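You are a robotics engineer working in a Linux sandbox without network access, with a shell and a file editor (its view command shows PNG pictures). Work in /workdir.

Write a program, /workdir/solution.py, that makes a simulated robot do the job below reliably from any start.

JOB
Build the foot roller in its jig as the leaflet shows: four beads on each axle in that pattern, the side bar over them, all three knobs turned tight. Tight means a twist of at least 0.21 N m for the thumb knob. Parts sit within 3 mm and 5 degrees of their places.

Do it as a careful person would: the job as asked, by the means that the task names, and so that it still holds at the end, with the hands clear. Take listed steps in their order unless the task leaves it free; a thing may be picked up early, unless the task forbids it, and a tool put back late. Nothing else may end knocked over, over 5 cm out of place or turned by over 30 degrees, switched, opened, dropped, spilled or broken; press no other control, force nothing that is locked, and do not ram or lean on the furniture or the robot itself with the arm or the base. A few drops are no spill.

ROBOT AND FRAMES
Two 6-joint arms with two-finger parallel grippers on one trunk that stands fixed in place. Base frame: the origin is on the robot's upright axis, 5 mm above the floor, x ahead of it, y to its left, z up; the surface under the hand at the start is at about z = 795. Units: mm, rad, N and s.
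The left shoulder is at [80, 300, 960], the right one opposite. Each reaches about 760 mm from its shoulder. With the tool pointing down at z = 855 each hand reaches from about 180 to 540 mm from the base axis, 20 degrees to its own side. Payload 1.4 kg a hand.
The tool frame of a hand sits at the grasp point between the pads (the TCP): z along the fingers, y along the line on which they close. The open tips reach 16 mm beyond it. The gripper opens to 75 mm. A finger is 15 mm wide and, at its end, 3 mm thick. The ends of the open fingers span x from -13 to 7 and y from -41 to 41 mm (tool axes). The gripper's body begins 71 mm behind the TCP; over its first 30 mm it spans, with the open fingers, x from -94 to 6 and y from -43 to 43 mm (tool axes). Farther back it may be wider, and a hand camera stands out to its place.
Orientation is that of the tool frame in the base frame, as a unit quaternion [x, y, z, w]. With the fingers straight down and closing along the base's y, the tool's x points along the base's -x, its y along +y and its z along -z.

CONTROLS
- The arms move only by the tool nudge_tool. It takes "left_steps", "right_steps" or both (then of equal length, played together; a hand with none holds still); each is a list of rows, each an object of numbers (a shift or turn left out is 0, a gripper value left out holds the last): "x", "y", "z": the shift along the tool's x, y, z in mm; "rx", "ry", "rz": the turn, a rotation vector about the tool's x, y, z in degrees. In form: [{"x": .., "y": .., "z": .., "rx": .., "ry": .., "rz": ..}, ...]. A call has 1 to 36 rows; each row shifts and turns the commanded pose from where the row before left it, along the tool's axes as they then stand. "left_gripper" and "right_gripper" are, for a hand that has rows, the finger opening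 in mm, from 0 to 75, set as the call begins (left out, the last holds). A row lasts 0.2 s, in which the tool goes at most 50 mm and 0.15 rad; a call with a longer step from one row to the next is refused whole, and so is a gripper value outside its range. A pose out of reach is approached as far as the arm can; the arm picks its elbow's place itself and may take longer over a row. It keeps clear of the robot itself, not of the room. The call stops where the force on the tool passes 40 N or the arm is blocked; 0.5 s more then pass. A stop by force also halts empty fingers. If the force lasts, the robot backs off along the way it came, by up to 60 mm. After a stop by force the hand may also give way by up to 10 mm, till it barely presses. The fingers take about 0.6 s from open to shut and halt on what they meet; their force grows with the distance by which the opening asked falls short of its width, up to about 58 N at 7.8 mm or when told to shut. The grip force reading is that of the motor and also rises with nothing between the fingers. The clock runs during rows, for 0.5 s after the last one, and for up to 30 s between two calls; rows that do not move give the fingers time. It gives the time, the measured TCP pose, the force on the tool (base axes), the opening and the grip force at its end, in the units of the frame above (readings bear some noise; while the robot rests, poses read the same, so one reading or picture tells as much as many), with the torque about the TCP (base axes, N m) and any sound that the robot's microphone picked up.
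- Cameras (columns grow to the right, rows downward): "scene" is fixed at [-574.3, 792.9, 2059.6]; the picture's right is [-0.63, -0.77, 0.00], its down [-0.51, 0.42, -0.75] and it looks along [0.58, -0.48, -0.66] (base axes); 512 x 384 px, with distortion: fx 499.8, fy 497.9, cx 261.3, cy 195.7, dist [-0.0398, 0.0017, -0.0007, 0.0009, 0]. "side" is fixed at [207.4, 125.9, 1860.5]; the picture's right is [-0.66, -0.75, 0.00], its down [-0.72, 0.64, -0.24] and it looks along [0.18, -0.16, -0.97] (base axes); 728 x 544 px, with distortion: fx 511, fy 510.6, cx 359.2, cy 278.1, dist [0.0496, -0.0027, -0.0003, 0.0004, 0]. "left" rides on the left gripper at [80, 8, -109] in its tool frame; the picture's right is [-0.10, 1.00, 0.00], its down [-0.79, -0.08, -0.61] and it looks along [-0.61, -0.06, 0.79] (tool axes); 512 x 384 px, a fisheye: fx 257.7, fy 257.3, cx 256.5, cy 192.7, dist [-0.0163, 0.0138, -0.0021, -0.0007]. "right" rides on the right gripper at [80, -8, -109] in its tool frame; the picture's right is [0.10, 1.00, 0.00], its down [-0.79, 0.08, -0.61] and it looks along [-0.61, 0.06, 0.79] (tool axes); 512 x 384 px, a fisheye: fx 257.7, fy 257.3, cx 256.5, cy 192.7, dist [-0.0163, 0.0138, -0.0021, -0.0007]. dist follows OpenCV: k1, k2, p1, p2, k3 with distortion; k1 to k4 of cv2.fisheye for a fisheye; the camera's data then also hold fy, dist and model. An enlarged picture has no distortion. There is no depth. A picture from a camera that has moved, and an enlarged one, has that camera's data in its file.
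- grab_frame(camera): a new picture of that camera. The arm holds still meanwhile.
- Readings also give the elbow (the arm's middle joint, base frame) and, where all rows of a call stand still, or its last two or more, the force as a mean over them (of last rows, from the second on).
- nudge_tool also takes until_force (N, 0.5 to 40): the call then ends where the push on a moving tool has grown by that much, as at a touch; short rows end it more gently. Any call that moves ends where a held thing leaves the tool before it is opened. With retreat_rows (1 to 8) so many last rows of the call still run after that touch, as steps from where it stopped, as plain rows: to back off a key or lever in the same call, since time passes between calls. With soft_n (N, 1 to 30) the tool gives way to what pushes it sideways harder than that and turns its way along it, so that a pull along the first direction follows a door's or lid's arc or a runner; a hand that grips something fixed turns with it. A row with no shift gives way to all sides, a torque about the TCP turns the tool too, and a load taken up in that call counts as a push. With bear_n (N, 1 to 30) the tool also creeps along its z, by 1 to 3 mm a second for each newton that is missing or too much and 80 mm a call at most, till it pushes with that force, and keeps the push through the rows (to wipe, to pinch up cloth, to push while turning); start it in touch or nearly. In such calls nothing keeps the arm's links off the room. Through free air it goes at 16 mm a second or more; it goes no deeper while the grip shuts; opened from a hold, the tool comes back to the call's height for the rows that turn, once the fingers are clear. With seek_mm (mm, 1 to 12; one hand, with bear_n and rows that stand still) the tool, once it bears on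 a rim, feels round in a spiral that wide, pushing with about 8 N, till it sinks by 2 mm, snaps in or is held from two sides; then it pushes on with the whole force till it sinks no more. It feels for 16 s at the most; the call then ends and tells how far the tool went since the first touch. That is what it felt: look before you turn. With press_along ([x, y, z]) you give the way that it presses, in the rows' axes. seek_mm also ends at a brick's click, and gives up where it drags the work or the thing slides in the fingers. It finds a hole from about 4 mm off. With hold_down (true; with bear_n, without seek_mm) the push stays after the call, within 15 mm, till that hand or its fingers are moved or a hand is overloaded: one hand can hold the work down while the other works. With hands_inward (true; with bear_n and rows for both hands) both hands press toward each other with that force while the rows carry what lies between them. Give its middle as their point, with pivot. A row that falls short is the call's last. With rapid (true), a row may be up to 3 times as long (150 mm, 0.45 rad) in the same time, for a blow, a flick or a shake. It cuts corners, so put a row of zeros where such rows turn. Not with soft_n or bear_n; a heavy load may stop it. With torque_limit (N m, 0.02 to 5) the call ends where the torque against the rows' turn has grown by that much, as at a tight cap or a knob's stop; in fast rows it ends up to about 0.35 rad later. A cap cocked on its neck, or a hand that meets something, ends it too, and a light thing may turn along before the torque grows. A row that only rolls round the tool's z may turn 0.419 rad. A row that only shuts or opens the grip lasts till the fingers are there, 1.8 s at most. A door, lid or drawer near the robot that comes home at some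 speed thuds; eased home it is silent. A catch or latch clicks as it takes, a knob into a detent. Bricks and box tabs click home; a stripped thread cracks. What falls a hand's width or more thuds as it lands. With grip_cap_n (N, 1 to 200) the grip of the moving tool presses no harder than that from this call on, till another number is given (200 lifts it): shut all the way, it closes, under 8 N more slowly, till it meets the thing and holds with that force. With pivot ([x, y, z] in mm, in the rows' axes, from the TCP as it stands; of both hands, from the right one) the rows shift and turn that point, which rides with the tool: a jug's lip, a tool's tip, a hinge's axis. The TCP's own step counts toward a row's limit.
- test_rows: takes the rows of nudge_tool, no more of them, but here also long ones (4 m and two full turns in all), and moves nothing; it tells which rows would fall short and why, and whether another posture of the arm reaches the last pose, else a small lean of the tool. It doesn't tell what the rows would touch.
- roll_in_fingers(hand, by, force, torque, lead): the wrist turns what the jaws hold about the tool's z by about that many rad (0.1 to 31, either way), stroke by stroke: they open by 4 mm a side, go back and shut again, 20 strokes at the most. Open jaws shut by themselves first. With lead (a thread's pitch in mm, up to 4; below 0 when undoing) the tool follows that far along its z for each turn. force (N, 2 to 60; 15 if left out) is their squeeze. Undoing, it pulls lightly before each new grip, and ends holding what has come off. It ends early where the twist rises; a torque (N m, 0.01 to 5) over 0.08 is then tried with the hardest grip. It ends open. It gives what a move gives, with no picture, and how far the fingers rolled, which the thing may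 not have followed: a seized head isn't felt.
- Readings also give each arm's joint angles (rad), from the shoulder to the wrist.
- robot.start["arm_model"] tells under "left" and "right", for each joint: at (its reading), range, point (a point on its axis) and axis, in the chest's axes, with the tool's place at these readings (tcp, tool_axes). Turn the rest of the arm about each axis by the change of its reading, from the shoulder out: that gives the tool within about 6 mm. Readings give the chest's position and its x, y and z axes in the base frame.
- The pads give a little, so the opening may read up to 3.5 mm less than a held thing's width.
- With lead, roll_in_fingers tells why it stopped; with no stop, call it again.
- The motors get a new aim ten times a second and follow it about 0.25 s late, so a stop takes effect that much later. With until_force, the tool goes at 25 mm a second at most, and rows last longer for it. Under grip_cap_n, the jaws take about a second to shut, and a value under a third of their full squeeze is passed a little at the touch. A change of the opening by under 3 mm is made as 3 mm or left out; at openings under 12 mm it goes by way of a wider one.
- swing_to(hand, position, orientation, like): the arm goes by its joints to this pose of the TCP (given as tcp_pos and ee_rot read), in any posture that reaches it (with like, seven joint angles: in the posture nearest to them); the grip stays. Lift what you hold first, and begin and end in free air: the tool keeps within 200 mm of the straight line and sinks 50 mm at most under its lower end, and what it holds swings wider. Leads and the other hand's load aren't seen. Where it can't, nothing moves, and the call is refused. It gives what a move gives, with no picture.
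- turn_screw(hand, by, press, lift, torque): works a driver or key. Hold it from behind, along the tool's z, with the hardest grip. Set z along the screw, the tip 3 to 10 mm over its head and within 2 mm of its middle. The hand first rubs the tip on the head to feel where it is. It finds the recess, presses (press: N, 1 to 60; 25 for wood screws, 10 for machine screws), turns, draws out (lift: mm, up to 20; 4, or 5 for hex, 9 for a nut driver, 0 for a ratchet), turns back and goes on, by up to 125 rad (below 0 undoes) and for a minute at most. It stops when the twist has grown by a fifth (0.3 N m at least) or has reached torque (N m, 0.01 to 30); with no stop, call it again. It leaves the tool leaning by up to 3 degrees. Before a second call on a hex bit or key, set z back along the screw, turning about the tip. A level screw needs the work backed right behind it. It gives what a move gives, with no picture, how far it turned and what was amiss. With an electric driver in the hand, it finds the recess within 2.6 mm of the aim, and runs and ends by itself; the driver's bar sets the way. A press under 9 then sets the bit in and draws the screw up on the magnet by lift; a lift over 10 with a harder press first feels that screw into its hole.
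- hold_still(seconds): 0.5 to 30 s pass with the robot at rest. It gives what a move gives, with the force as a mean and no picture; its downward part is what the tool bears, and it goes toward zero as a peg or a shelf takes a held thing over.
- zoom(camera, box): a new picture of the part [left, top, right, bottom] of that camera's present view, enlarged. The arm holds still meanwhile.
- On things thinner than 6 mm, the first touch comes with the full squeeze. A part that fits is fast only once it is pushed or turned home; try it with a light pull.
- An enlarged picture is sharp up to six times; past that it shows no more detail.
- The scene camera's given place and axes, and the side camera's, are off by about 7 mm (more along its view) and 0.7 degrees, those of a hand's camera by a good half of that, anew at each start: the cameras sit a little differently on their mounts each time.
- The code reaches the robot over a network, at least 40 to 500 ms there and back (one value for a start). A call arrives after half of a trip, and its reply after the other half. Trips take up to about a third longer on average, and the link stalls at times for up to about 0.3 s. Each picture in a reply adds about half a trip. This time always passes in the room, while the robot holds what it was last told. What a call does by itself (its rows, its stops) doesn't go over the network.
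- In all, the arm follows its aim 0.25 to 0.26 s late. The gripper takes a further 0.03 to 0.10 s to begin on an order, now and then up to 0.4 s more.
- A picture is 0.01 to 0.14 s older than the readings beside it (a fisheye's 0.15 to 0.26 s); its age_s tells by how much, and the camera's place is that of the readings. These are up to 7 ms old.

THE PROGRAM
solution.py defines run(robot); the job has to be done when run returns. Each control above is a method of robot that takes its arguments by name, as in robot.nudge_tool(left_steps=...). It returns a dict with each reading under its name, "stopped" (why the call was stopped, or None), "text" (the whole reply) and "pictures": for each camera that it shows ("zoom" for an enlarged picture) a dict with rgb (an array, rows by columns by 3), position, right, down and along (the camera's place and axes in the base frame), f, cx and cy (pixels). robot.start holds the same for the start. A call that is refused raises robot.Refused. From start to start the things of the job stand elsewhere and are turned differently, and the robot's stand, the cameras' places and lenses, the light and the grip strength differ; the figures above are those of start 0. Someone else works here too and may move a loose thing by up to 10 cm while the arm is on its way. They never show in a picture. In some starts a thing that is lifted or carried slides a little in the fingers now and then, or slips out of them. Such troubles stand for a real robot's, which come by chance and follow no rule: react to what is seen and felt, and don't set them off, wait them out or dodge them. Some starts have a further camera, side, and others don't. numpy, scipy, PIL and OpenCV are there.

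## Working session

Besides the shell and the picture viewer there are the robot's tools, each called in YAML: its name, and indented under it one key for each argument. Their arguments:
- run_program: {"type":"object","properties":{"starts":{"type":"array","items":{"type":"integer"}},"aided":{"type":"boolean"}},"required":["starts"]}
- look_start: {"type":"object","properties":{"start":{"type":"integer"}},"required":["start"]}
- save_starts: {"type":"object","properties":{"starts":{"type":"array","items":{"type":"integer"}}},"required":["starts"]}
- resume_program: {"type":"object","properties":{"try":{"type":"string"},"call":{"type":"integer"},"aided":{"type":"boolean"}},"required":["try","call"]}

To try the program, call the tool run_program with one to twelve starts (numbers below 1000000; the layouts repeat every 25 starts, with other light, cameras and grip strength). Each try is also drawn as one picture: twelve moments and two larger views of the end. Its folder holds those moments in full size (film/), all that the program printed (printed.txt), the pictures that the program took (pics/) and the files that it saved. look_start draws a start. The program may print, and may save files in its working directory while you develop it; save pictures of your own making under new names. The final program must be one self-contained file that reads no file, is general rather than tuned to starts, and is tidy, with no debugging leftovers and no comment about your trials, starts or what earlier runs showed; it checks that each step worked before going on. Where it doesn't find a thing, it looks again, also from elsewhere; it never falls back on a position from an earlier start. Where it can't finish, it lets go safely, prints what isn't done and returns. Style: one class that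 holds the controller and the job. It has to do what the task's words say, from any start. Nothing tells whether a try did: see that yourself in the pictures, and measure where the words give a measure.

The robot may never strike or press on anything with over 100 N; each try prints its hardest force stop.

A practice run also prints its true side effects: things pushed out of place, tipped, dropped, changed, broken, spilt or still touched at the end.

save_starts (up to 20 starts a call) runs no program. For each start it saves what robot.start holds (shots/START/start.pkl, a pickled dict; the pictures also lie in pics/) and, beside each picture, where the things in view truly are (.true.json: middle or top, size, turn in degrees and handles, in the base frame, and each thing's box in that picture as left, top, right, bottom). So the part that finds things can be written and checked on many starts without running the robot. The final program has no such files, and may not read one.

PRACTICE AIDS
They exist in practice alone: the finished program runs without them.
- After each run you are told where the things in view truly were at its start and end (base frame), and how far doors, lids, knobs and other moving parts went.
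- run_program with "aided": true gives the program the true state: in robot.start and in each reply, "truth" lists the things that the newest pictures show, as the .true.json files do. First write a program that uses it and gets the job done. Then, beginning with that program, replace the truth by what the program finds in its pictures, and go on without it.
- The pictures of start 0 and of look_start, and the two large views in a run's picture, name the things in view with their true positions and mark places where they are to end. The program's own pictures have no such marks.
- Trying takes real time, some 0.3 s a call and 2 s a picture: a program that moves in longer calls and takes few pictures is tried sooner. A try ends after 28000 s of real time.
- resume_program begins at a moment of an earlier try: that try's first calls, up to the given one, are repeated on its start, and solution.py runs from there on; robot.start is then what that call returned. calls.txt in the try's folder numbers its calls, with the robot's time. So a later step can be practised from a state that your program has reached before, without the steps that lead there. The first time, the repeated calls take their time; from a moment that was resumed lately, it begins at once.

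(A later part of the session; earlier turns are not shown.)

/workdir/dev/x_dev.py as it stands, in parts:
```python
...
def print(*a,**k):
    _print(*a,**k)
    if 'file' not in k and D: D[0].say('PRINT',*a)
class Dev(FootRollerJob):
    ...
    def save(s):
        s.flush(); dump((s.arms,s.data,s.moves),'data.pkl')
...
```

run_program:
  starts: [123,106]

```text
start 123: the program ran to its end; ended at 3010 s after 1407 calls; force stops 0; side effects: none; picture: runs/034_start123/film.png
truly, at the start (base frame, mm): grooved roller bead middle [530.0, -203.0, 829.0], turned -86.0 degrees; knobbly roller bead middle [647.0, 232.0, 826.0], turned 104.0 degrees; knobbly roller bead middle [454.0, -342.0, 829.0], turned 55.0 degrees; grooved roller bead middle [387.0, 120.0, 829.0], turned 115.0 degrees; smooth roller bead middle [540.0, 219.0, 829.0], turned -107.0 degrees; grooved roller bead middle [516.0, -280.0, 829.0], turned 96.0 degrees; grooved roller bead middle [366.0, 232.0, 829.0], turned -87.0 degrees; smooth roller bead middle [628.0, -303.0, 829.0], turned -25.0 degrees; grooved roller bead middle [390.0, -240.0, 828.0], turned -62.0 degrees; knobbly roller bead middle [679.0, -180.0, 825.0], turned 89.0 degrees; knobbly roller bead middle [650.0, 138.0, 827.0], turned 7.0 degrees; grooved roller bead middle [487.0, 298.0, 820.0], turned -76.0 degrees; roller side bar middle [442.0, -131.0, 824.0], turned -2.0 degrees; thumb knob middle [404.0, 20.0, 828.0], turned -86.0 degrees; thumb knob middle [386.0, -27.0, 828.0], turned 80.0 degrees; thumb knob middle [475.0, 150.0, 828.0], turned 12.0 degrees
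truly, at the end (base frame, mm): grooved roller bead middle [578.0, -34.0, 897.0], turned -117.0 degrees; knobbly roller bead middle [574.0, 25.0, 871.0], turned 44.0 degrees; knobbly roller bead middle [582.0, -95.0, 871.0], turned 101.0 degrees; grooved roller bead middle [578.0, -34.0, 871.0], turned 75.0 degrees; smooth roller bead middle [540.0, 219.0, 829.0], turned -107.0 degrees; grooved roller bead middle [583.0, -94.0, 845.0], turned 130.0 degrees; grooved roller bead middle [574.0, 25.0, 845.0], turned -125.0 degrees; smooth roller bead middle [578.0, -34.0, 845.0], turned -45.0 degrees; grooved roller bead middle [390.0, -240.0, 828.0], turned -62.0 degrees; knobbly roller bead middle [816.0, -45.0, 828.0], turned -125.0 degrees; knobbly roller bead middle [582.0, -94.0, 897.0], turned -33.0 degrees; grooved roller bead middle [487.0, 298.0, 820.0], turned -76.0 degrees; roller side bar middle [442.0, -131.0, 824.0], turned -2.0 degrees; thumb knob middle [404.0, 20.0, 828.0], turned -86.0 degrees; thumb knob middle [386.0, -27.0, 828.0], turned 80.0 degrees; thumb knob middle [475.0, 150.0, 828.0], turned 12.0 degrees
Looking again, as the knobbly bead left the fingers.
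Looking again, as no knobbly bead is seen where a hand can take it.
Looking again, as no knobbly bead is seen where a hand can take it.
Looking again, as no knobbly bead is seen where a hand can take it.
Looking again, as no knobbly bead is seen where a hand can take it.
Looking again, as no knobbly bead is seen where a hand can take it.
Looking again, as no knobbly bead is seen where a hand can take it.
Looking again, as no knobbly bead is seen where a hand can take it.
Looking again, as no knobbly bead is seen where a hand can take it.
Not done, as the knobbly bead could not be put in its place. Still missing: knobbly bead, smooth bead, grooved bead, grooved bead, side bar, thumb knob, thumb knob, thumb knob

start 106: the program ran to its end; ended at 2452 s after 1135 calls; force stops 0; side effects: none; picture: runs/034_start106/film.png
truly, at the start (base frame, mm): grooved roller bead middle [356.0, -307.0, 814.0], turned 160.0 degrees; knobbly roller bead middle [558.0, -151.0, 810.0], turned 142.0 degrees; knobbly roller bead middle [397.0, -383.0, 814.0], turned -3.0 degrees; grooved roller bead middle [562.0, 138.0, 811.0], turned -14.0 degrees; smooth roller bead middle [271.0, 202.0, 810.0], turned 82.0 degrees; grooved roller bead middle [355.0, -484.0, 805.0], turned -80.0 degrees; grooved roller bead middle [251.0, 127.0, 805.0], turned -92.0 degrees; smooth roller bead middle [264.0, -412.0, 811.0], turned 176.0 degrees; grooved roller bead middle [554.0, -288.0, 809.0], turned -86.0 degrees; knobbly roller bead middle [603.0, -373.0, 805.0], turned 135.0 degrees; knobbly roller bead middle [543.0, -17.0, 814.0], turned -28.0 degrees; grooved roller bead middle [455.0, 250.0, 805.0], turned 86.0 degrees; roller side bar middle [371.0, -107.0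, 817.0], turned -92.0 degrees; thumb knob middle [313.0, 1.0, 812.0], turned -135.0 degrees; thumb knob middle [422.0, 75.0, 812.0], turned -114.0 degrees; thumb knob middle [368.0, 27.0, 812.0], turned -18.0 degrees
truly, at the end (base frame, mm): grooved roller bead middle [466.0, -169.0, 830.0], turned -155.0 degrees; knobbly roller bead middle [466.0, -169.0, 882.0], turned 149.0 degrees; knobbly roller bead middle [466.0, -169.0, 856.0], turned 49.0 degrees; grooved roller bead middle [472.0, -49.0, 830.0], turned -66.0 degrees; smooth roller bead middle [470.0, -109.0, 908.0], turned 2.0 degrees; grooved roller bead middle [469.0, -110.0, 882.0], turned -1.0 degrees; grooved roller bead middle [466.0, -169.0, 908.0], turned -82.0 degrees; smooth roller bead middle [469.0, -109.0, 830.0], turned -69.0 degrees; grooved roller bead middle [469.0, -109.0, 856.0], turned -76.0 degrees; knobbly roller bead middle [471.0, -49.0, 856.0], turned -150.0 degrees; knobbly roller bead middle [471.0, -50.0, 882.0], turned -34.0 degrees; grooved roller bead middle [472.0, -50.0, 908.0], turned 42.0 degrees; roller side bar middle [468.0, -110.0, 930.0], turned -93.0 degrees; thumb knob middle [472.0, -50.0, 950.0], turned 178.0 degrees; thumb knob middle [469.0, -109.0, 950.0], turned -147.0 degrees; thumb knob middle [466.0, -169.0, 950.0], turned -56.0 degrees
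Looking again, as the knobbly bead isn't where it was seen.
The foot roller is built and its three knobs are tight.
```

View /workdir/runs/034_start123/film.png

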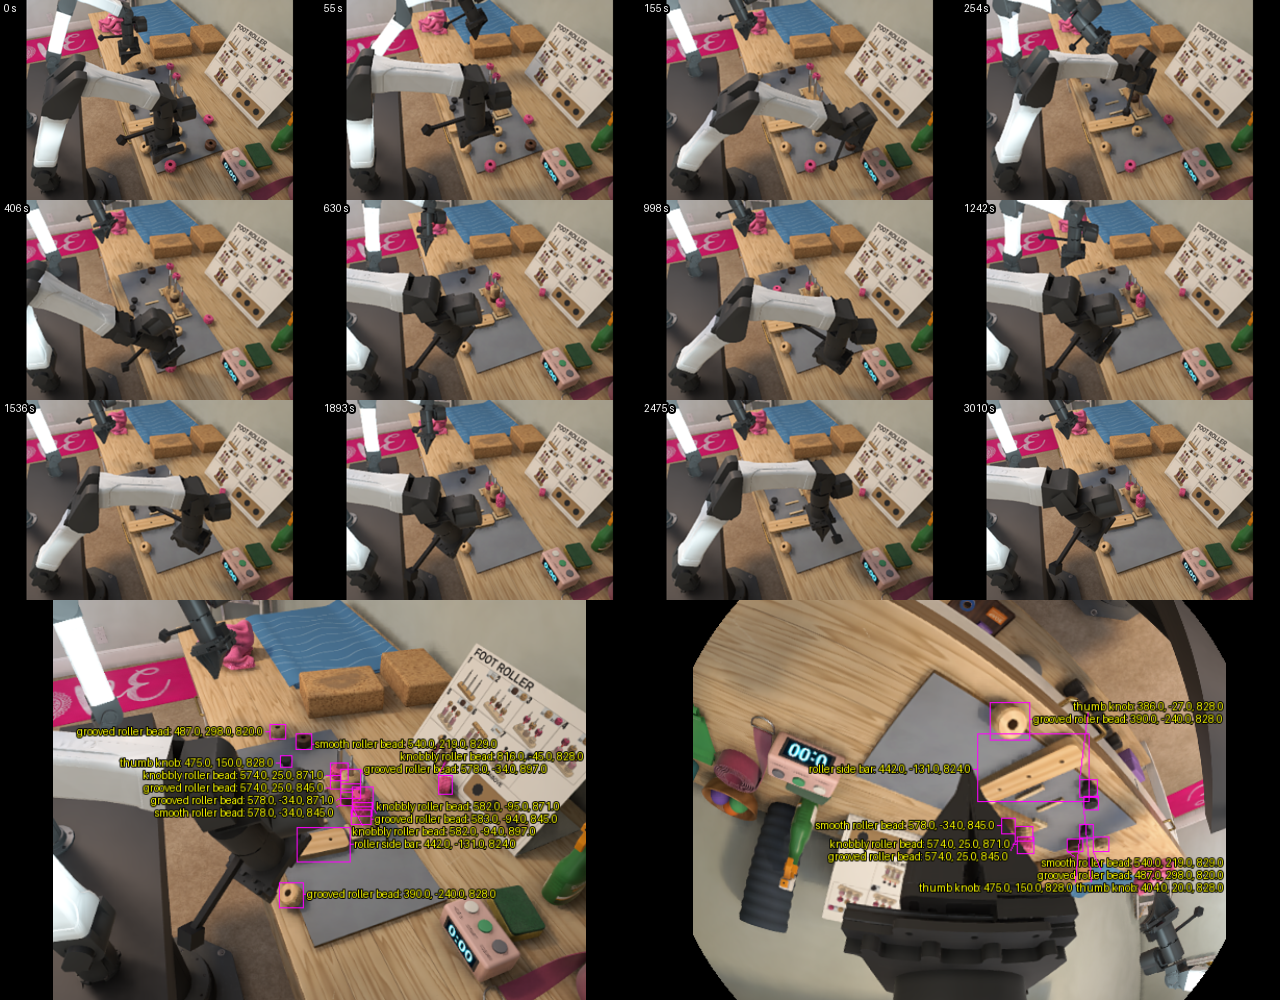

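```bash
cd /workdir && ls runs/034_start123 runs/034_start123/film | head -40; head -3 runs/034_start123/calls.txt; wc -l runs/034_start123/calls.txt; grep -n "grab_frame" runs/034_start123/calls.txt | awk -F: 'NR==1||$1-p>12{print} {p=$1}' | head -20
```

```text
runs/034_start123:
calls.txt
film
film.png
pics
printed.txt
solution.py

runs/034_start123/film:
00_0s.png
01_55s.png
02_155s.png
03_254s.png
04_406s.png
05_630s.png
06_998s.png
07_1242s.png
08_1536s.png
09_1893s.png
10_2475s.png
11_3010s.png
1 1.5 s nudge_tool
2 3.1 s nudge_tool
3 5.4 s nudge_tool
1407 runs/034_start123/calls.txt
4:4 5.6 s grab_frame
325:325 624.4 s grab_frame
444:444 888.7 s grab_frame
584:584 1192.5 s grab_frame
```

```bash
cd /workdir && cat src/e_plan.py src/b_shapes.py
```

```text
# ---------------------------------------------------------------- planning

LEANS = (0, 15, 30, 35, 40, 45, 50, 55, 60, 65)
HOVER = 55
# How far each joint usually lands from where a small step should take it.
JOINT_SCATTER = np.array([1.6, 4, 6, 4, 3, 3]) / 1000


def clearance(room, arm, q, gap):
    """How far the hand, its load and the forearm stay from everything in the room."""
    pose, joints, _ = chain(arm, true_joints(arm, q, np.zeros(6)))
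    seat = shoulder_seat(arm)
    tool = seat @ pose
    local = apply(inv(tool), room.points[norm(room.points - apply(tool, -70 * EZ)) < 220])
    least = np.minimum(finger_distance(local, gap), body_distance(local) - 3).min(initial=60)
    if room.load:
        least = min(least, thing_distance(room.load, local).min(initial=60))
    body = apply(tool, hand_outline(gap)[8:])
    links = apply(seat, np.vstack([np.linspace(joints[2], joints[3], 9), joints[4]]))
    tall = room.points[room.points[:, 2] > links[:, 2].min() - 70][::4]
    return min(least, np.min(body[:, 2] - floor_at(room.frame, body)) - 2, norm(tall[:, None] - links).min(initial=200) - 42)


def posture_cost(arm, q):
    """Grows as joints near their limits, as the arm straightens and as it reaches across."""
    return 20 * np.sum(np.maximum(0.25 - joint_room(arm, q), 0)) + 0.7 * (abs(q[4]) + abs(q[5])) + 4 * max(abs(q[0]) - 0.8, 0)


def grip_at(shape, lean):
    """Where the tool is, in a part's own axes, when it holds the part."""
    turn = tool_turn(0, lean * DEG)
    return rigid(turn, shape.waist * EZ - 5 * turn[:, 2])


def all_grips(shape):
    """Grips across the width at any lean and, for a small part, the one across its two ends."""
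    reach = 180 if shape is KNOB else 90
    grips = [grip_at(shape, lean) for lean in range(-reach, reach, 10)]
    return grips if shape is BAR else grips + [rigid(rot(EX * np.pi / 2), 5 * EY)]


def best_of(options):
    return max(options, key=lambda option: option.merit, default=None)


def behind_beam(arm, tool, thing):
    """Whether the beam under the robot's shoulders hides a thing from the hand's camera."""
    ray = np.linspace(thing.pose[:3, 3] - 15 * EX, (tool @ arm.mount)[:3, 3], 20)
    return np.any((ray[:, 0] < arm.base[0] + 110) & (ray[:, 2] < 65))


def grasp_of(room, arm, thing, grip, tight=False):
    """The best pose in which an arm can take a thing with that grip, or set it down; None if there is none.

    In a tight place the fingers open less, grip higher up and may brush what is beside the thing.
    """
    shape, options = thing.shape, []
    width = shape.width if abs(grip[2, 1]) < 0.7 else 2 * shape.foot
    gap, least_rise, margin = (width + 9, 4, -1) if tight else (width + 14, 0, 2)
    for tool in thing.pose @ np.array(shape.turns) @ grip:
        if tool[2, 2] > -0.2 or abs(tool[2, 1]) > 0.55:
            continue
        up, tips = unit(EZ - tool[2, 1] * tool[:3, 1]), apply(tool, hand_outline(gap)[:8])
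        rise = max(np.max(floor_at(room.frame, tips) + 3.5 - tips[:, 2]) / up[2], least_rise)
        tool, spare = shifted(tool, rise * up), 12
        for height in (0, 20, HOVER):
            q = posture_for(arm, shifted(tool, height * up)) if rise < shape.leeway else None
            spare = -9 if q is None else min(spare, clearance(room, arm, q, gap))
            if spare < margin:
                break
        else:
            repeats = sum(norm(difference(tool, other) / np.repeat([0.5, 30], 3)) < 1 for other in room.failed)
            doubt = 7 * repeats ** 2 + 120 * behind_beam(arm, shifted(tool, HOVER * up), thing)
            options.append(Record(arm=arm, thing=thing, grip=grip, tool=tool, up=up, width=width, gap=gap,
                                  merit=spare - 0.7 * rise - 10 * abs(tool[2, 1]) - posture_cost(arm, q) - doubt))
    return best_of(options)


def heading_of(tool):
    return unit(np.cross(tool[:3, 1], EZ))


def goals_of(part, grip):
    """The poses in which a part may come down its axle, and what speaks against each.

    The bar may come with its far end raised, which takes less reach; it levels out on the studs.
    """
    for goal, pitch in product(part.pose @ np.array(part.shape.turns[:len(SPINS)]),
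                               range(0, 18, 2) if part.shape is BAR else [0]):
        hinge = rigid(shift=goal[:3, 3] + AXLES[0] * heading_of(goal @ grip) - part.shape.foot * EZ)
        yield hinge @ rigid(rot(-pitch * DEG * (goal @ grip)[:3, 1])) @ inv(hinge) @ goal, 1.5 * pitch


def descents(room, arm, part, grip):
    """For each goal of a held part, the way down its axle and how low it gets; None where there is no way."""
    shape, ways = part.shape, []
    top = room.frame.pose[2, 3] + STUD_TOP + shape.foot - part.pose[2, 3]
    needed = np.clip(top - 44, 0, 57)
    lookout = unit((part.pose[:3, 3] - arm.base * [1, -1, 1]) * [1, 1, 0])
    for goal, drawback in goals_of(part, grip):
        lowest, strain = np.inf, 0
        for height in np.linspace(top + 9, 0, int(top / 9) + 2):
            q = posture_for(arm, shifted(goal, height * EZ) @ grip)
            spare = -1 if q is None else clearance(room, arm, q, shape.width + 10)
            if spare < 3:
                break
            lowest, strain = height, max(strain, posture_cost(arm, q) + (height >= needed) * max(8 - spare, 0))
        drawback += (6 * (heading_of(goal @ grip) @ lookout) ** 2 + 15 * max(grip[2, 2] + 0.72, 0)
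                     + (lowest / 24) ** 2 + (grip[0, 3] / 25) ** 2)
        ways.append(Record(arm=arm, grip=grip, goal=goal, top=top, lowest=lowest, sweep=0, strain=strain,
                           merit=-strain - drawback) if lowest <= needed else None)
    return ways


def sweeps(ways, steps):
    """Those of a knob's ways from which the hand can turn on clockwise by so many steps."""
    for first in range(len(ways)):
        stretch = (ways + ways)[first:first + steps + 1]
        if all(stretch):
            way, strain = stretch[0], max(each.strain for each in stretch)
            merit = way.merit + way.strain - strain + 5 * steps
            yield Record(**vars(way) | dict(sweep=steps * SPIN, strain=strain, merit=merit))


def descent(room, arm, part, grip):
    ways = descents(room, arm, part, grip)
    return best_of([*sweeps(ways, 7), *sweeps(ways, 5)] if part.shape is KNOB else filter(None, ways))


def holds(room, arms, part):
    """For each arm and grip that can bring a part to its seat, the best way down; merits count from the best of all.

    The bar may be held nearer to one end, which takes less reach.
    """
    grips = [shifted(grip_at(part.shape, lean), -back * EX) for lean in LEANS
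             for back in ((0, 25, 50) if part.shape is BAR else [0])]
    ways = list(filter(None, (descent(room, arm, part, grip) for arm in arms for grip in grips)))
    return [Record(**vars(way) | dict(merit=way.merit - best_of(ways).merit)) for way in ways]


def stroke(room, arms, part):
    """The way to turn a knob that gets far at a time without strain."""
    strokes = [way for arm in arms for lean in (30, 40, 50, 55)
               for ways in [descents(room, arm, part, grip_at(KNOB, lean))]
               for steps in range(4, 15) for way in sweeps(ways, steps)]
    return max(strokes, key=lambda way: way.sweep / SPIN - 1.5 * way.strain)


def free_spots(room, arm, count):
    """Spots on the board that are far from everything and in easy reach."""
    spots = GROUND[::20, ::20][on_board(room.frame, GROUND[::20, ::20]) > 40] + BOARD * EZ
    free = np.minimum(norm(spots[:, None, :2] - room.points[::5, :2]).min(axis=1), 80)
    return spots[np.argsort(0.15 * abs(norm((spots - arm.base)[:, :2]) - 380) - free)[:count]]


def moves(room, arms, thing, ways, tight):
    """Ways to put a thing down where it can be taken in one of the ways, or at least stands more upright."""
    shape, options = thing.shape, []
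    lifts = [list(filter(None, (grasp_of(room, arm, thing, grip, tight) for grip in all_grips(shape)))) for arm in arms]
    for tilt in shape.tilts:
        for own in filter(None, lifts):
            for spot in free_spots(room, own[0].arm, 4 if tilt else 20):
                for rest, spin in product(lying_at(shape, spot, [tilt], 8), SPINS[:18 if shape is BAR else 1:3]):
                    place = Record(shape=shape, pose=rest @ spin)
                    if thing_distance(place, room.points).min() > 12:
                        options += moves_to(room, place, own, ways)
        if options and best_of(options).merit > -50:
            break
    return options


def moves_to(room, place, lifts, ways):
    pairs = [(lift, drop) for lift in lifts if (drop := grasp_of(room, lift.arm, place, lift.grip))]
    rest = place.pose
    if 0.85 < rest[2, 2] < 0.99:
        rest = rigid(shift=(*rest[:2, 3], BOARD + place.shape.foot))
    onward = [grasp.merit + way.merit for way in ways
              if pairs and (grasp := grasp_of(room, way.arm, Record(shape=place.shape, pose=rest), way.grip))]
    if ways and not onward and rest[2, 2] < lifts[0].thing.pose[2, 2] + 0.05:
        return []
    gain = max(onward, default=-100 if ways else 12) + 20 * (rest[2, 2] - 1)
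    return [Record(lift=lift, drop=drop, merit=gain + lift.merit + drop.merit / 2 - 20) for lift, drop in pairs]


def between(arm, start, goal, reach):
    """Postures from start to goal, so close that the tool goes about that far from one to the next."""
    poses = [chain(arm, q)[0] for q in np.linspace(start, goal, 5)]
    steps = 4 * np.array([difference(a, b) for a, b in zip(poses, poses[1:])])
    count = max(333 * norm(steps[:, :3]).max(), norm(steps[:, 3:]).max()) / reach
    return list(np.linspace(start, goal, int(count) + 2)[1:])


def route(room, arm, goal, gap):
    """Postures that lead to a goal: well clear of everything, no higher than need be and without tipping the load."""
    direct = [arm.joints] + between(arm, arm.joints, goal, 25)
    poses = [chain(arm, q)[0] for q in direct]
    ends = [(poses[i], clearance(room, arm, direct[i], gap)) for i in (0, -1)]
    levels = [end[2, 3] for end, _ in ends]
    heights = np.unique(np.r_[levels, np.arange(min(levels), 340 - arm.level[2, 3], 25)])
    places, postures, costs = [], [], []
    for i, (pose, upright) in enumerate(zip(poses, unit(np.linspace(poses[0][2, :3], poses[-1][2, :3], len(poses))))):
        tipped = pose[:3, :3] @ upright
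        turn = rot(unit(np.cross(tipped, EZ)) * angle_between(tipped, EZ)) @ pose[:3, :3]
        wanted = min([25] + [spare - 3 + 0.4 * norm((pose - end)[:2, 3]) for end, spare in ends])
        for j, height in enumerate(heights):
            q = solve_joints(arm, rigid(turn, (*pose[:2, 3], height)))
            places.append((i, j))
            postures.append(np.clip(q, *arm.limits.T))
            costs.append(max(wanted - clearance(room, arm, postures[-1], gap), 0) ** 2 / 10
                         + 10 * max(0.03 - joint_room(arm, q).min(), 0) + (height - heights[0]) / 5000 + 0.001)
    places, postures = np.array(places), np.array(postures)
    links = (norm(places[:, None] - places) < 1.5) * (norm(postures[:, None] - postures) + costs)
    first, last = np.searchsorted(heights, levels) + [0, len(places) - len(heights)]
    onward = sparse.csgraph.dijkstra(links, indices=last, return_predecessors=True)[1]
    path = [first]
    while path[-1] != last:
        path.append(onward[path[-1]])
    return postures[path[1:]]


def trim_step(effects, miss):
    """The joint step that best removes a small miss; as joints stick and slip, few of them take part."""
    options = []
    for used in product((0, 1), repeat=6):
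        part = effects * used
        step = np.linalg.solve(part.T @ part + 100 * np.eye(6), part.T @ miss)
        options.append((10 * np.sum((miss - part @ step) ** 4) + np.sum((part * JOINT_SCATTER) ** 2), step))
    return min(options[1:], key=lambda each: each[0])[1]


def vantage(room, arm, point, blockers, rival):
    """A posture from which an arm's camera sees a point past the blockers, across a rival line of sight."""
    options = []
    seat = camera_seat(arm)
    for heading, lean, aside, away in product(range(-120, 121, 20), (0, 15, 30, 45, 60), (-0.5, 0, 0.5),
                                              (220, 280, 340, 400)):
        turn = tool_turn(heading * DEG, lean * DEG)
        sight = turn @ seat[:3, :3] @ unit(np.array([aside, -0.33, 1]))
        q = posture_for(arm, rigid(turn, point - away * sight - turn @ seat[:3, 3]), margin=0.1)
        if q is not None:
            level = unit(sight * [1, 1, 0])
            poor = 10 * (level @ rival) ** 2 + 6 * (level @ room.frame.pose[:3, 0]) ** 8 + abs(lean - 40) / 20
            options.append((away / 60 + poor + posture_cost(arm, q) / 2, q, sight))
    for _, q, sight in sorted(options, key=lambda each: each[0]):
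        ray = point - sight * np.c_[40:200:10]
        apart = norm(blockers[:, None] - apply(true_pose(arm, q, arm.slack), HAND_SKIN)).min()
        hidden = norm(blockers[:, None] - ray[3:]).min() < 18 or any(
            thing_distance(thing, ray).min() < 10 for thing in room.things if thing.shape is KNOB)
        if apart > 70 and not hidden and clearance(room, arm, q, 0) > 40:
            return q
    return None


# ---------------------------------------------------------------- shapes

def swept(profile, creases=(), core=(0, 0), at=(0, 0, 0), sides=40, grain=3):
    """Edge pieces of a (radius, height) profile that runs from the top down, round a rectangular core.

    Each row holds a piece's middle, its direction, the normals of its two faces and whether it is a crease.
    """
    rings, sharp = [profile[0]], [False]
    for i, (a, b) in enumerate(zip(profile, profile[1:]), 1):
        pieces = int(abs(a[1] - b[1]) // grain) + 1
        rings += list(np.linspace(a, b, pieces + 1)[1:])
        sharp += [False] * (pieces - 1) + [i in creases]
    angles = (np.arange(sides + 1) + 0.5) * 2 * np.pi / sides
    outward = np.c_[np.cos(angles), np.sin(angles), 0 * angles]
    path = np.c_[np.sign(outward) * [*core, 0] + at, outward]
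    path = np.vstack([np.linspace(a, b, int(norm(a - b) // 5) + 1, endpoint=False) for a, b in zip(path, path[1:])])
    corners = np.array([path[:, :3] + max(r, 0.01) * path[:, 3:] + h * EZ for r, h in rings])
    around, down = np.roll(corners, -1, axis=1) - corners, np.diff(corners, axis=0)
    faces = unit(np.cross(down, around[1:] + around[:-1]))
    marks = np.array(sharp)[:, None, None] + 0 * corners[..., :1]
    level = np.dstack([(corners + around / 2)[1:-1], unit(around[1:-1]), faces[:-1], faces[1:], marks[1:-1]])
    upright = np.dstack([corners[:-1] + down / 2, -unit(down), np.roll(faces, 1, axis=1), faces, 0 * marks[1:]])
    edges = np.vstack([level.reshape(-1, 13), upright.reshape(-1, 13)])
    convex = np.sum(np.cross(edges[:, 6:9], edges[:, 9:12]) * edges[:, 3:6], axis=1) > 0.02
    return edges[convex | (edges[:, 12] > 0)]


def mirrored(profile):
    return profile + [(r, -h) for r, h in profile[::-1]]


def make_shape(name, edges, blocks, fine_edges=None, roughness=0, landmarks=250, **more):
    """Fine edges are for enlarged pictures; a rough outline strays from them by some mm.

    Once the shape is built in, so many of its edge points serve as landmarks: few, if it has play.
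    Blocks are rounded slabs that fill the shape: x, y, bottom, top, radius and half the core's sides.
    A part also has the width and the height (waist) at which it is gripped, how much higher that may be
    (leeway), the grip's force, its weight, how far its foot is under its middle, the radius of a close look
    at it (span), the turns that leave it looking the same, how well it has to be lined up (turn, shift)
    and the tilts, in degrees, at which it can be put down.
    """
    skin = [swept([(0, top), (r / 2, top), (r, top), (r, low), (0, low)], (1,), core, (x, y, 0), 16)[:, :3]
            for x, y, low, top, r, *core in blocks]
    edges, fine_edges = (np.random.default_rng(0).permutation(np.vstack(each)) for each in (edges, fine_edges or edges))
    return Record(name=name, edges=edges, fine_edges=fine_edges, roughness=roughness, landmarks=landmarks,
                  blocks=np.array(blocks, float), skin=np.unique(np.vstack(skin).round(), axis=0), **more)


def bead_edges(shoulder, creases, **density):
    profile = mirrored([(6.6, 9), (6.6, 12.2), (7.4, 13)] + shoulder)
    return [swept(profile, [i for crease in creases for i in (crease, len(profile) - 1 - crease)], **density)]


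def make_bead(name, outline, relief=None, roughness=0):
    """The outline, and the relief that shows only in enlarged pictures, are each a shoulder's profile and its creases."""
    return make_shape(name, bead_edges(*outline), [(0, 0, -13, 13, 17, 0, 0), (0, 0, -9, 9, 21, 0, 0)],
                      bead_edges(*relief or outline, sides=80, grain=1.5), roughness, landmarks=60,
                      width=42, waist=0, leeway=10.5, squeeze=30, weight=0.2, foot=13, span=40,
                      turns=SPINS + [FLIP @ spin for spin in SPINS], tolerance=[0.03, 0.03, 0.15, 0.9, 0.9, 2.5],
                      tilts=(0, 30, 90))


SPIN = 10 * DEG
SPINS = [rigid(rot(-EZ * SPIN * i)) for i in range(36)]
FLIP = rigid(rot(EY * np.pi))
AXLES = (-60, 0, 60)
SLAB_CORE = (83, 15.5)
SHOULDER, STUD_TOP = 106, 130
GROOVED = make_bead("grooved bead", ([(17.7, 13), (20.8, 10.3)], (1, 3)),
                    ([(18, 13), (21, 10.4), (18, 7.8), (21, 5.2), (18, 2.6), (21, 0.05)], (1, 3)))
KNOBBLY = make_bead("knobbly bead", ([(17.5, 13), (19.5, 11), (20.3, 8)], (1,)),
                    ([(17.5, 13), (19, 11.5), (19, 9.5), (20.1, 8)], (1, 3)), roughness=3)
SMOOTH = make_bead("smooth bead", ([(16, 13), (18.5, 12.3), (20.3, 10.5), (21, 8)], (1,)))
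KNOB = make_shape("thumb knob",
                  [swept([(0, 11.5), (13.2, 11.5), (14.4, 10.3), (14.4, 1.2), (8.5, 1.2)]),
                   swept([(8.5, 1.2), (8.5, -11.2), (0, -11.2)], grain=0.7)],
                  [(0, 0, 1, 11.5, 14.5, 0, 0), (0, 0, -11.5, 2, 8.5, 0, 0)],
                  [swept([(0, 11.5), (13.7, 11.5), (14.5, 10.7), (14.5, 1.5), (8.85, 1.5), (8.85, -11), (8.35, -11.5),
                          (0, -11.5)], sides=60, grain=0.9)],
                  width=29, waist=6, leeway=9.5, squeeze=30, weight=0.1, foot=11.5, span=28,
                  turns=SPINS, tolerance=[0.03, 0.03, 0.15, 0.6, 0.6, 2], tilts=(0, 15, 70, 100))
BAR = make_shape("side bar",
                 [swept(mirrored([(0, 8), (12, 8)]), (1, 2), SLAB_CORE, sides=24)]
                 + [swept([(3.8, -8), (3.3, -7.5), (3.3, 7.5), (3.8, 8)], (1, 2), at=x * EX, sides=24) for x in AXLES],
                 [(0, 0, -8, 8, 12, *SLAB_CORE)], width=55, waist=1, leeway=6.5, squeeze=55, weight=1.0, foot=8, span=110,
                 turns=SPINS[::18], tolerance=[0.02, 0.02, 0.009, 0.7, 0.7, 2], tilts=(0,))
STUD = [(0, STUD_TOP), (1.9, STUD_TOP), (2.8, STUD_TOP - 0.9), (2.8, SHOULDER)]
# The lower bar with its axles, and the jig: two brackets and, on the robot's side (y), two battens.
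FRAME = make_shape("frame",
                   [swept(STUD, at=x * EX, sides=24, grain=0.7) for x in AXLES]
                   + [swept([(2.8, SHOULDER), (5, SHOULDER), (5.9, SHOULDER - 1), (5.9, 0)], at=x * EX, sides=24)
                      for x in AXLES] + [swept([(0, 0), (12, 0), (12, -1)], (1,), SLAB_CORE, sides=24)],
                   [(0, 0, -16, 0, 12, *SLAB_CORE)] + [(x, 0, 0, SHOULDER, 6, 0, 0) for x in AXLES]
                   + [(x, 0, SHOULDER, STUD_TOP, 3, 0, 0) for x in AXLES]
                   + [(x, 0, -16, -3, 1, 23, 38) for x in (-82, 82)] + [(x, 98, -16, -7, 1, 4, 31) for x in (-32, 32)])
BOARD = 8.0


def thing_distance(thing, points):
    """Roughly how far points lie outside a thing; negative inside."""
    x, y, z = apply(inv(thing.pose), points).T
    return np.min([np.maximum(np.hypot(np.maximum(abs(x - a) - long, 0), np.maximum(abs(y - b) - wide, 0)) - r,
                              np.maximum(low - z, z - top))
                   for a, b, low, top, r, long, wide in thing.shape.blocks], axis=0).T


def on_board(frame, points):
    """How far inside the edge of the jig's base board points lie."""
    return np.min([300, 135] - abs(apply(inv(frame.pose), points)[..., :2] - [0, 61]), axis=-1)


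def finger_distance(points, gap):
    """Roughly how far points, in tool axes, lie outside the fingers."""
    x, y, z = points.T
    beyond = abs(y) - gap / 2
    thickness = np.interp(z, [-50, -20, 0, 14], [25, 10, 5, 3])
    slope = np.interp(x, [-94, -75, -55, -37, -5], [-56, -50, -38, -20, 15])
    return np.max([-beyond, beyond - thickness, x - 6, -94 - x, 0.75 * (z - slope), -66 - z], axis=0).T


# Boxes (least and greatest corner, tool axes) round the palm, the wrist, the camera's stalk and the camera.
HAND_BOXES = np.array([[[-95, -48, -92], [6, 48, -64]], [[-94, -34, -205], [-12, 34, -92]],
                       [[-12, -13, -127], [70, 13, -116]], [[66, -19, -136], [95, 19, -107]]])
HAND_SKIN = np.vstack([list(product(*np.linspace(*box, 4).T)) for box in HAND_BOXES]
                      + [list(product((-15, 6), (-30, 0, 30), (-40, -13, 14)))])
# Points that fence off an arm's pedestal and the beam under it, counted from the pedestal's foot.
PEDESTAL = np.array([(80 * np.cos(a), 80 * np.sin(a), z) for a in np.arange(-1.6, 1.7, 0.2) for z in range(0, 200, 20)]
                    + list(product((60, 80, 100), range(-300, 300, 20), (20, 40, 60))))


def body_distance(points):
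    """How far points, in tool axes, lie outside the rest of the hand."""
    return np.min([np.maximum(low - points, points - high).max(axis=-1) for low, high in HAND_BOXES], axis=0)


def hand_outline(gap):
    """The points of the hand that can come lowest, in tool axes."""
    tips = [(x, side * (gap / 2 + y), 14) for x in (-6, 6) for y in (0, 3) for side in (-1, 1)]
    return np.vstack([tips] + [list(product(*box.T)) for box in HAND_BOXES[:2]]
                     + [(80 + 15 * np.cos(a), y, -121 + 15 * np.sin(a)) for a in (0, np.pi / 2) for y in (-19, 19)])
```

```bash
cd /workdir && sed -n 296,326p runs/034_start123/calls.txt; ls runs/034_start123/pics | sed -n 1,400p | awk -F_ '$1>=290 && $1<=326' | grep png | tr '\n' ' '; cat src/d_find.py
```

```text
296 569.2 s zoom
297 571.2 s nudge_tool
298 572.3 s nudge_tool
299 573.4 s nudge_tool
300 574.5 s nudge_tool
301 575.6 s nudge_tool
302 578.5 s nudge_tool
303 578.7 s zoom
304 579.1 s zoom
305 582.5 s nudge_tool
306 584.0 s nudge_tool
307 586.9 s nudge_tool
308 587.3 s zoom
309 587.7 s zoom
310 595.7 s nudge_tool
311 596.6 s swing_to
312 600.7 s nudge_tool
313 601.6 s swing_to
314 601.8 s zoom
315 604.4 s nudge_tool
316 605.5 s nudge_tool
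317 606.5 s nudge_tool
318 608.6 s nudge_tool
319 611.2 s nudge_tool
320 612.1 s swing_to
321 617.8 s nudge_tool
322 618.7 s swing_to
323 623.3 s nudge_tool
324 624.2 s swing_to
325 624.4 s grab_frame
326 629.6 s nudge_tool


# ---------------------------------------------------------------- finding things

CELL = 2.0
GROUND = np.stack(np.meshgrid(np.arange(160, 800, CELL), np.arange(-640, 640, CELL), 0, indexing="ij"), -1)[:, :, 0]


def plan_view(view, height, image):
    """An image of a view spread out over the ground at a height, and how far each cell of it can be trusted."""
    coarse = cv2.resize(GROUND + np.multiply.outer(height, EZ), None, fx=0.25, fy=0.25)
    sight = view.pose[:3, 3] - coarse
    trust = np.maximum(unit(sight)[..., 2] - 0.4, 1e-4) ** 1.5 * 400 / norm(sight)
    fine = cv2.resize(np.dstack([project(view, coarse), trust]).astype(np.float32), None, fx=4, fy=4)
    return sample(image, fine[..., :2]), fine[..., 2] * sample(view.open, fine[..., :2])


def plan(views, height):
    """The tones of a level plane, blended from all views; NaN where none shows it."""
    tones, trust = map(np.array, zip(*(plan_view(view, height, view.tones) for view in views)))
    return np.einsum("nijk,nij->ijk", tones, trust) / np.where(trust.any(axis=0), trust.sum(axis=0), np.nan)[..., None]


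def dark_spots(views, height, radius):
    """How much darker than its surroundings a disc at that height is, over the ground."""
    total, weight = 0, 0.1
    disc = cv2.getStructuringElement(cv2.MORPH_ELLIPSE, (int(3 * radius / CELL) | 1,) * 2)
    for view in views:
        tones, trust = plan_view(view, height, view.tones)
        trust = cv2.erode(trust, np.ones((int(radius) | 1,) * 2))
        light = cv2.GaussianBlur(tones[..., 0], (0, 0), 0.3 * radius / CELL)
        total += trust * np.sqrt(np.clip(cv2.morphologyEx(light, cv2.MORPH_BLACKHAT, disc), 0, 0.5))
        weight += trust
    return cv2.GaussianBlur(total / weight, (0, 0), 0.3 * radius / CELL)


def peaks(chart, count, apart):
    """The cells of the highest local maxima."""
    cells = np.argwhere((chart == ndimage.maximum_filter(chart, int(2 * apart / CELL))) & (chart > 0.05))
    return [tuple(cell) for cell in cells[np.argsort(-chart[tuple(cells.T)])[:count]]]


def best_views(views, point, count):
    """Near and steep views that show a point from different sides."""
    showing = [view for view in views if sample(view.open, project(view, point + 8 * np.eye(3))).all()]
    sights = np.reshape([view.pose[:3, 3] - point for view in showing], (-1, 3))
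    costs, chosen = norm(sights) ** 2 / np.maximum(sights[:, 2], 20), []
    for _ in showing[:count]:
        best = costs.argmin()
        chosen.append(showing[best])
        costs *= 1 + np.exp(-(norm(unit(sights) - unit(sights[best])) / 0.4) ** 2)
        costs[best] = np.inf
    return chosen


def leanings(angles, count):
    """Turns that tip the vertical by each angle toward so many sides."""
    sides = [rot(EZ * 2 * np.pi * i / count)[:, 0] for i in range(count)]
    return [rot(side * angle * DEG) for angle in angles for side in (sides if angle % 180 else sides[:1])]


def tones_within(thing, views):
    ring = apply(thing.pose, [0.27 * thing.shape.width * turn[:, 2] + 4 * EZ for turn in leanings([90], 12)])
    tones = [np.median(sample(view.tones, project(view, ring)), axis=0) for view in views]
    return np.median(tones or [np.zeros(3)], axis=0)


def bead_kind(thing, views):
    _, redness, yellowness = tones_within(thing, views)
    return KNOBBLY if redness - yellowness > 0.8 else SMOOTH if redness > yellowness else GROOVED


def distinct(things):
    """The best of things that share a place."""
    kept = []
    for thing in sorted(things, key=lambda t: -t.score):
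        if all(thing_distance(other, thing.pose[:3, 3]) > 6 for other in kept):
            kept.append(thing)
    return kept


def lying_at(shape, foot, tilts, count):
    """Poses in which a small part, tipped by each of the angles, rests on a point."""
    return [rigid(turn, foot - np.min(shape.skin @ turn[2]) * EZ) for turn in leanings(tilts, count)]


def find_bead(views, starts, others=()):
    near = best_views(views, starts[0][:3, 3], 6)
    bead = best_fit(GROOVED, starts, near[:4], [0.3] * 3 + [5] * 3, others=others)
    return best_fit(bead_kind(bead, near), [bead.pose], near, [0.3] * 3 + [4] * 3, (3, 2, 1.5, 1), others=others)


def find_knob(views, starts, others=()):
    near = best_views(views, starts[0][:3, 3], 6)
    knobs = [best_fit(KNOB, [start], near, [0.5] * 3 + [6] * 3, others=others) for start in starts]
    return max(knobs, key=lambda knob: knob.score * (1 if knob.pose[2, 2] > 0.95 else 0.95))


def searched_ground(views, frame):
    """The cells on and round the board that enough views show."""
    shown = np.sum([plan_view(view, 20, view.open)[0] for view in views], axis=0) > 2
    return shown & (on_board(frame, GROUND + 230 * frame.pose[:3, 1]) > -270)


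def floor_at(frame, points):
    return BOARD * (on_board(frame, points) > -6)


def find_small_parts(views, frame):
    """Beads by their dark bores and knobs by their dark heads."""
    searched, heights, finds = searched_ground(views, frame), np.array([25, 30, 35]), []
    bores = np.array([dark_spots(views, height, 6.6) for height in heights])
    for cell in peaks(bores.max(axis=0) * searched, 30, 12):
        bore = GROUND[cell] + heights[bores[(..., *cell)].argmax()] * EZ
        finds.append(find_bead(views, [rigid(turn, bore - 12 * turn[:, 2]) for turn in leanings([0, 23], 6)]))
    for cell in peaks(np.maximum(dark_spots(views, 12, 14), dark_spots(views, 23, 14)) * searched, 14, 12):
        foot = GROUND[cell] + floor_at(frame, GROUND[cell]) * EZ
        finds.append(find_knob(views, lying_at(KNOB, foot, [0, 65, 100, 180], 6)))
    return finds


def find_strays(views, frame, known, shape):
    """Beads or knobs in any attitude, wherever the known things leave room or on top of them."""
    finder, tilts = (find_knob, [0, 30, 65, 100, 140, 180]) if shape is KNOB else (find_bead, [0, 35, 75, 105])
    searched, finds = searched_ground(views, frame), []
    for i, j in product(range(0, GROUND.shape[0], 32), range(0, GROUND.shape[1], 32)):
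        tile = np.s_[i:i + 32:2, j:j + 32:2]
        feet = GROUND[tile][searched[tile]]
        feet[:, 2] = floor_at(frame, feet)
        for lift in (8, 8, 8, np.inf):
            feet[np.min([thing_distance(thing, feet + 12 * EZ) for thing in known], axis=0) < 7, 2] += lift
        feet = feet[feet[:, 2] < np.inf]
        if len(feet) > 10:
            middle = feet.mean(axis=0)
            starts = comb(shape, lying_at(shape, middle, tilts, 7), feet - middle, best_views(views, middle + 20 * EZ, 5))
            if starts:
                finds.append(finder(views, starts, known))
    return finds


def rod_chart(views):
    """How much each cell of the ground looks like the foot of an upright axle."""
    total, weight = 0, 2
    for view in views:
        pixels = np.mgrid[:view.rgb.shape[1], :view.rgb.shape[0]].T
        up = unit(project(view, apply(view.pose, sight_lines(view, pixels)) + 0.01 * EZ) - pixels)
        along, across = (norm(sample(view.tones, pixels + way) - sample(view.tones, pixels - way)) ** 2
                         for way in (up, up[..., ::-1] * [1, -1]))
        upright = np.float32(np.maximum(across - 3 * along, 0) / (across + 0.004))
        edges, trust = zip(*(plan_view(view, height, upright) for height in range(40, 125, 12)))
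        sight = (GROUND - view.pose[:3, 3]) * [1, 1, 0]
        trust = (np.min(trust, axis=0) > 0) * (abs(norm(sight) - 280) < 200)
        aside = 6 * unit(np.cross(EZ, sight))
        sides = [sample(np.mean(edges, axis=0), (GROUND - GROUND[0, 0] + way)[..., 1::-1] / CELL) for way in (aside, -aside)]
        total += trust * np.minimum(*sides)
        weight += trust
    return total / weight


def slab_places(views, marks, count):
    """Likely poses of a wooden slab, by its outline against the mat and by three marks in a row on it."""
    warmth = np.nan_to_num(plan(views, BOARD + 19)[..., 1:].sum(axis=2), nan=0.3)
    marks = cv2.dilate(marks, np.ones((3, 3)))
    patch = GROUND[:109, :109] - GROUND[54, 54]
    turns = [rot(EZ * yaw * DEG) for yaw in range(0, 180, 3)]
    charts = []
    for turn in turns:
        depth = thing_distance(Record(shape=BAR, pose=rigid(turn)), patch)
        inside, outside = depth < 0, (depth > 0) & (depth < 12)
        row = [np.roll(marks, np.round(x * turn[:2, 0] / CELL).astype(int), (0, 1)) for x in AXLES]
        charts.append(0.3 * cv2.filter2D(warmth, -1, inside / inside.sum() - outside / outside.sum())
                      + (np.min(row, axis=0) + np.mean(row, axis=0)) / 2 - cv2.filter2D(marks, -1, inside / inside.sum()))
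    best = np.argmax(charts, axis=0)
    return [rigid(turns[best[cell]], GROUND[cell]) for cell in peaks(np.max(charts, axis=0), count, 20)]


def find_frame(views):
    places = [place @ SPINS[18 * (place[0, 1] > 0)] for place in slab_places(views, rod_chart(views), 8)]
    frames = [best_fit(FRAME, [shifted(place, (BOARD + 16) * EZ)], best_views(views, place[:3, 3] + 80 * EZ, 8),
                       [0.01, 0.01, 0.1, 8, 8, 2]) for place in places]
    return max(frames, key=lambda frame: frame.score, default=None)


def find_bars(views):
    holes = np.maximum(dark_spots(views, BOARD + 16, 3.5), dark_spots(views, BOARD + 24, 3.5))
    starts = [rigid(shift=(x, 0, BOARD + z)) for x in (-7, 0, 7) for z in (8, 17)]
    return [best_fit(BAR, [place @ start for start in starts], best_views(views, place[:3, 3], 6),
                     [0.1] * 3 + [6] * 3, most=150) for place in slab_places(views, holes, 4)]


def levelled(thing):
    """The thing set exactly upright if it nearly is."""
    axis = thing.pose[:3, 2]
    if axis[2] > np.cos(7 * DEG):
        thing.pose = stepped(thing.pose, np.r_[np.cross(axis, EZ), 0, 0, 0])
    return thing


def plausible(thing, views, frame):
    """Whether a find rests on something, apart from the frame, and has a part's colour."""
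    lowest = apply(thing.pose, thing.shape.skin)[:, 2].min()
    near = best_views(views, thing.pose[:3, 3], 6)
    return (-7 < lowest < 38 and thing_distance(frame, thing.pose[:3, 3]) > 5
            and len(near) > 1 and tones_within(thing, near)[1] > -0.1)


def find_clutter(spots, frame, things):
    """Points on and under whatever else stands on the table."""
    spots = spots[(spots[:, 2] > 18) & (spots[:, 2] < 125) & (on_board(frame, spots) < 0) & (spots[:, 0] > 250)]
    spots = spots[np.min([thing_distance(thing, spots) for thing in things + [frame]], axis=0) > 10]
    spots = spots[np.sum(norm(spots[:, None] - spots) < 25, axis=1) >= 3]
    return np.vstack([spots * [1, 1, part] for part in (1, 0.75, 0.5, 0.25)])
```

```bash
cd /workdir && for d in runs/02[7-9]* runs/03*; do n=$(grep -c "left the fingers" $d/printed.txt); if [ $n -gt 0 ]; then echo "$d: $(grep "left the fingers" $d/printed.txt | sed 's/Looking again, as the //; s/ left the fingers.//' | tr '\n' ',') -> $(grep -E "Not done|is built" $d/printed.txt | cut -c1-70)"; fi; done; ls -d runs/02[7-9]* runs/03* | wc -l; ls runs/034_start123/pics | head -5; ls runs/034_start123/pics | wc -l
```

```text
runs/028_start39: grooved bead,grooved bead, -> The foot roller is built and its three knobs are tight.
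runs/028_start42: thumb knob, -> The foot roller is built and its three knobs are tight.
runs/028_start43: grooved bead, -> The foot roller is built and its three knobs are tight.
runs/028_start45: grooved bead, -> The foot roller is built and its three knobs are tight.
runs/029_start27: knobbly bead, -> The foot roller is built and its three knobs are tight.
runs/029_start31: side bar, -> The foot roller is built and its three knobs are tight.
runs/029_start32: knobbly bead,knobbly bead, -> The foot roller is built and its three knobs are tight.
runs/031_start52: side bar, -> The foot roller is built and its three knobs are tight.
runs/031_start55: grooved bead, -> The foot roller is built and its three knobs are tight.
runs/031_start66: grooved bead, -> The foot roller is built and its three knobs are tight.
runs/032_start77: grooved bead,knobbly bead, -> The foot roller is built and its three knobs are tight.
runs/032_start80: grooved bead, -> The foot roller is built and its three knobs are tight.
runs/032_start94: knobbly bead,side bar, -> The foot roller is built and its three knobs are tight.
runs/033_start81: knobbly bead, -> The foot roller is built and its three knobs are tight.
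runs/034_start123: knobbly bead, -> Not done, as the knobbly bead could not be put in its place. Still mis
63
000_left.json
000_left.png
000_right.json
000_right.png
000_scene.json
958
```

```bash
cd /workdir && python3 - <<'E'
import re
calls=[l.split() for l in open('runs/034_start123/calls.txt')]
n=0
for c in calls:
    if c[3] in('zoom','grab_frame'):
        n+=1
        if 300<int(c[0])<330: print(c[0],n,c[3])
E
ls runs/034_start123/pics | grep png | sed -n 85,125p | tr '\n' ' '
```

```text
303 115 zoom
304 116 zoom
308 117 zoom
309 118 zoom
314 119 zoom
325 120 grab_frame
328 121 grab_frame
1126_right.png 1129_right.png 1132_right.png 1135_right.png 1138_right.png 113_zoom.png 1141_right.png 1144_right.png 1147_right.png 114_zoom.png 1150_right.png 1153_right.png 1156_right.png 1159_right.png 1162_right.png 1166_left.png 1169_left.png 1172_left.png 1175_left.png 1178_left.png 117_zoom.png 1181_left.png 1184_left.png 1187_left.png 118_zoom.png 1190_left.png 1193_left.png 1196_left.png 1199_left.png 1202_left.png 1205_left.png 1208_left.png 1211_left.png 1214_left.png 1219_right.png 1222_right.png 1225_right.png 1228_right.png 1232_right.png 1235_right.png 1238_right.png 
```

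```bash
cd /workdir && python3 - <<'E'
from PIL import Image
import glob
fs=['runs/034_start123/pics/314_zoom.png']+sorted(glob.glob('runs/034_start123/pics/41[0-9]_right.png'))[:3]
print(fs)
ims=[Image.open(f).convert('RGB') for f in fs]
W=Image.new('RGB',(1200,900))
for i,im in enumerate(ims):
    im=im.resize((600,int(600*im.height/im.width))) if im.width>im.height else im.resize((450,450))
    W.paste(im,(600*(i%2),450*(i//2)))
W.save('v/a.png')
E
```

```text
['runs/034_start123/pics/314_zoom.png']Traceback (most recent call last):
  File "<stdin>", line 5, in <module>
    fp = builtins.open(filename, "rb")
FileNotFoundError: [Errno 2] No such file or directory: 'runs/034_start123/pics/314_zoom.png'
```

View /workdir/v/a.png

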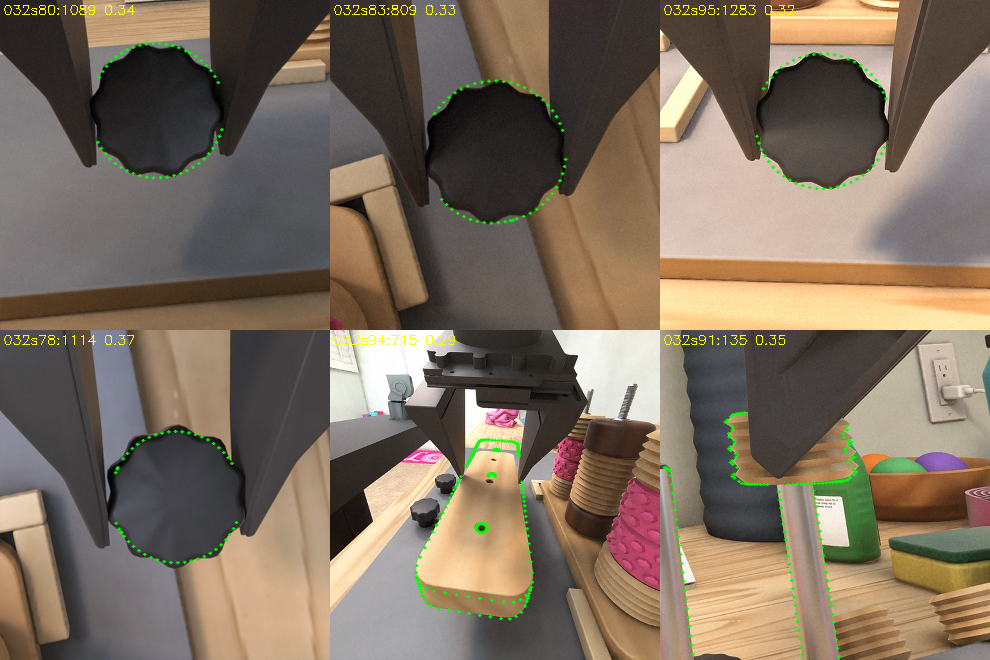

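```bash
cd /workdir && python3 - <<'E'
from PIL import Image
import glob,os
fs=sorted(glob.glob('runs/034_start123/pics/*.png'),key=lambda f:int(os.path.basename(f).split('_')[0]))
fs=[f for f in fs if 305<int(os.path.basename(f).split('_')[0])<440]
print([os.path.basename(f) for f in fs])
z=[f for f in fs if 'zoom' in f][-1]
r=[f for f in fs if 'right' in f]
ims=[Image.open(f).convert('RGB') for f in [[f for f in fs if 'zoom' in f][2],r[11],r[13],r[14]]]
W=Image.new('RGB',(1200,900))
for i,im in enumerate(ims):
    im=im.resize((600,int(600*im.height/im.width))) if im.width>im.height*1.1 else im.resize((450,450))
    W.paste(im,(600*(i%2),450*(i//2)))
W.save('v/a.png')
E
```

```text
['308_zoom.png', '309_zoom.png', '315_zoom.png', '320_zoom.png', '326_zoom.png', '327_zoom.png', '332_zoom.png', '333_zoom.png', '335_zoom.png', '336_zoom.png', '343_zoom.png', '344_zoom.png', '348_zoom.png', '349_zoom.png', '355_zoom.png', '366_left.png', '370_left.png', '373_left.png', '376_left.png', '379_left.png', '382_left.png', '385_left.png', '389_left.png', '392_left.png', '395_left.png', '398_left.png', '401_left.png', '404_left.png', '408_left.png', '411_left.png', '414_left.png', '417_left.png', '420_right.png', '423_right.png', '426_right.png', '430_right.png', '433_right.png', '436_right.png', '439_right.png']Traceback (most recent call last):
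  File "<stdin>", line 8, in <module>
IndexError: list index out of range
```

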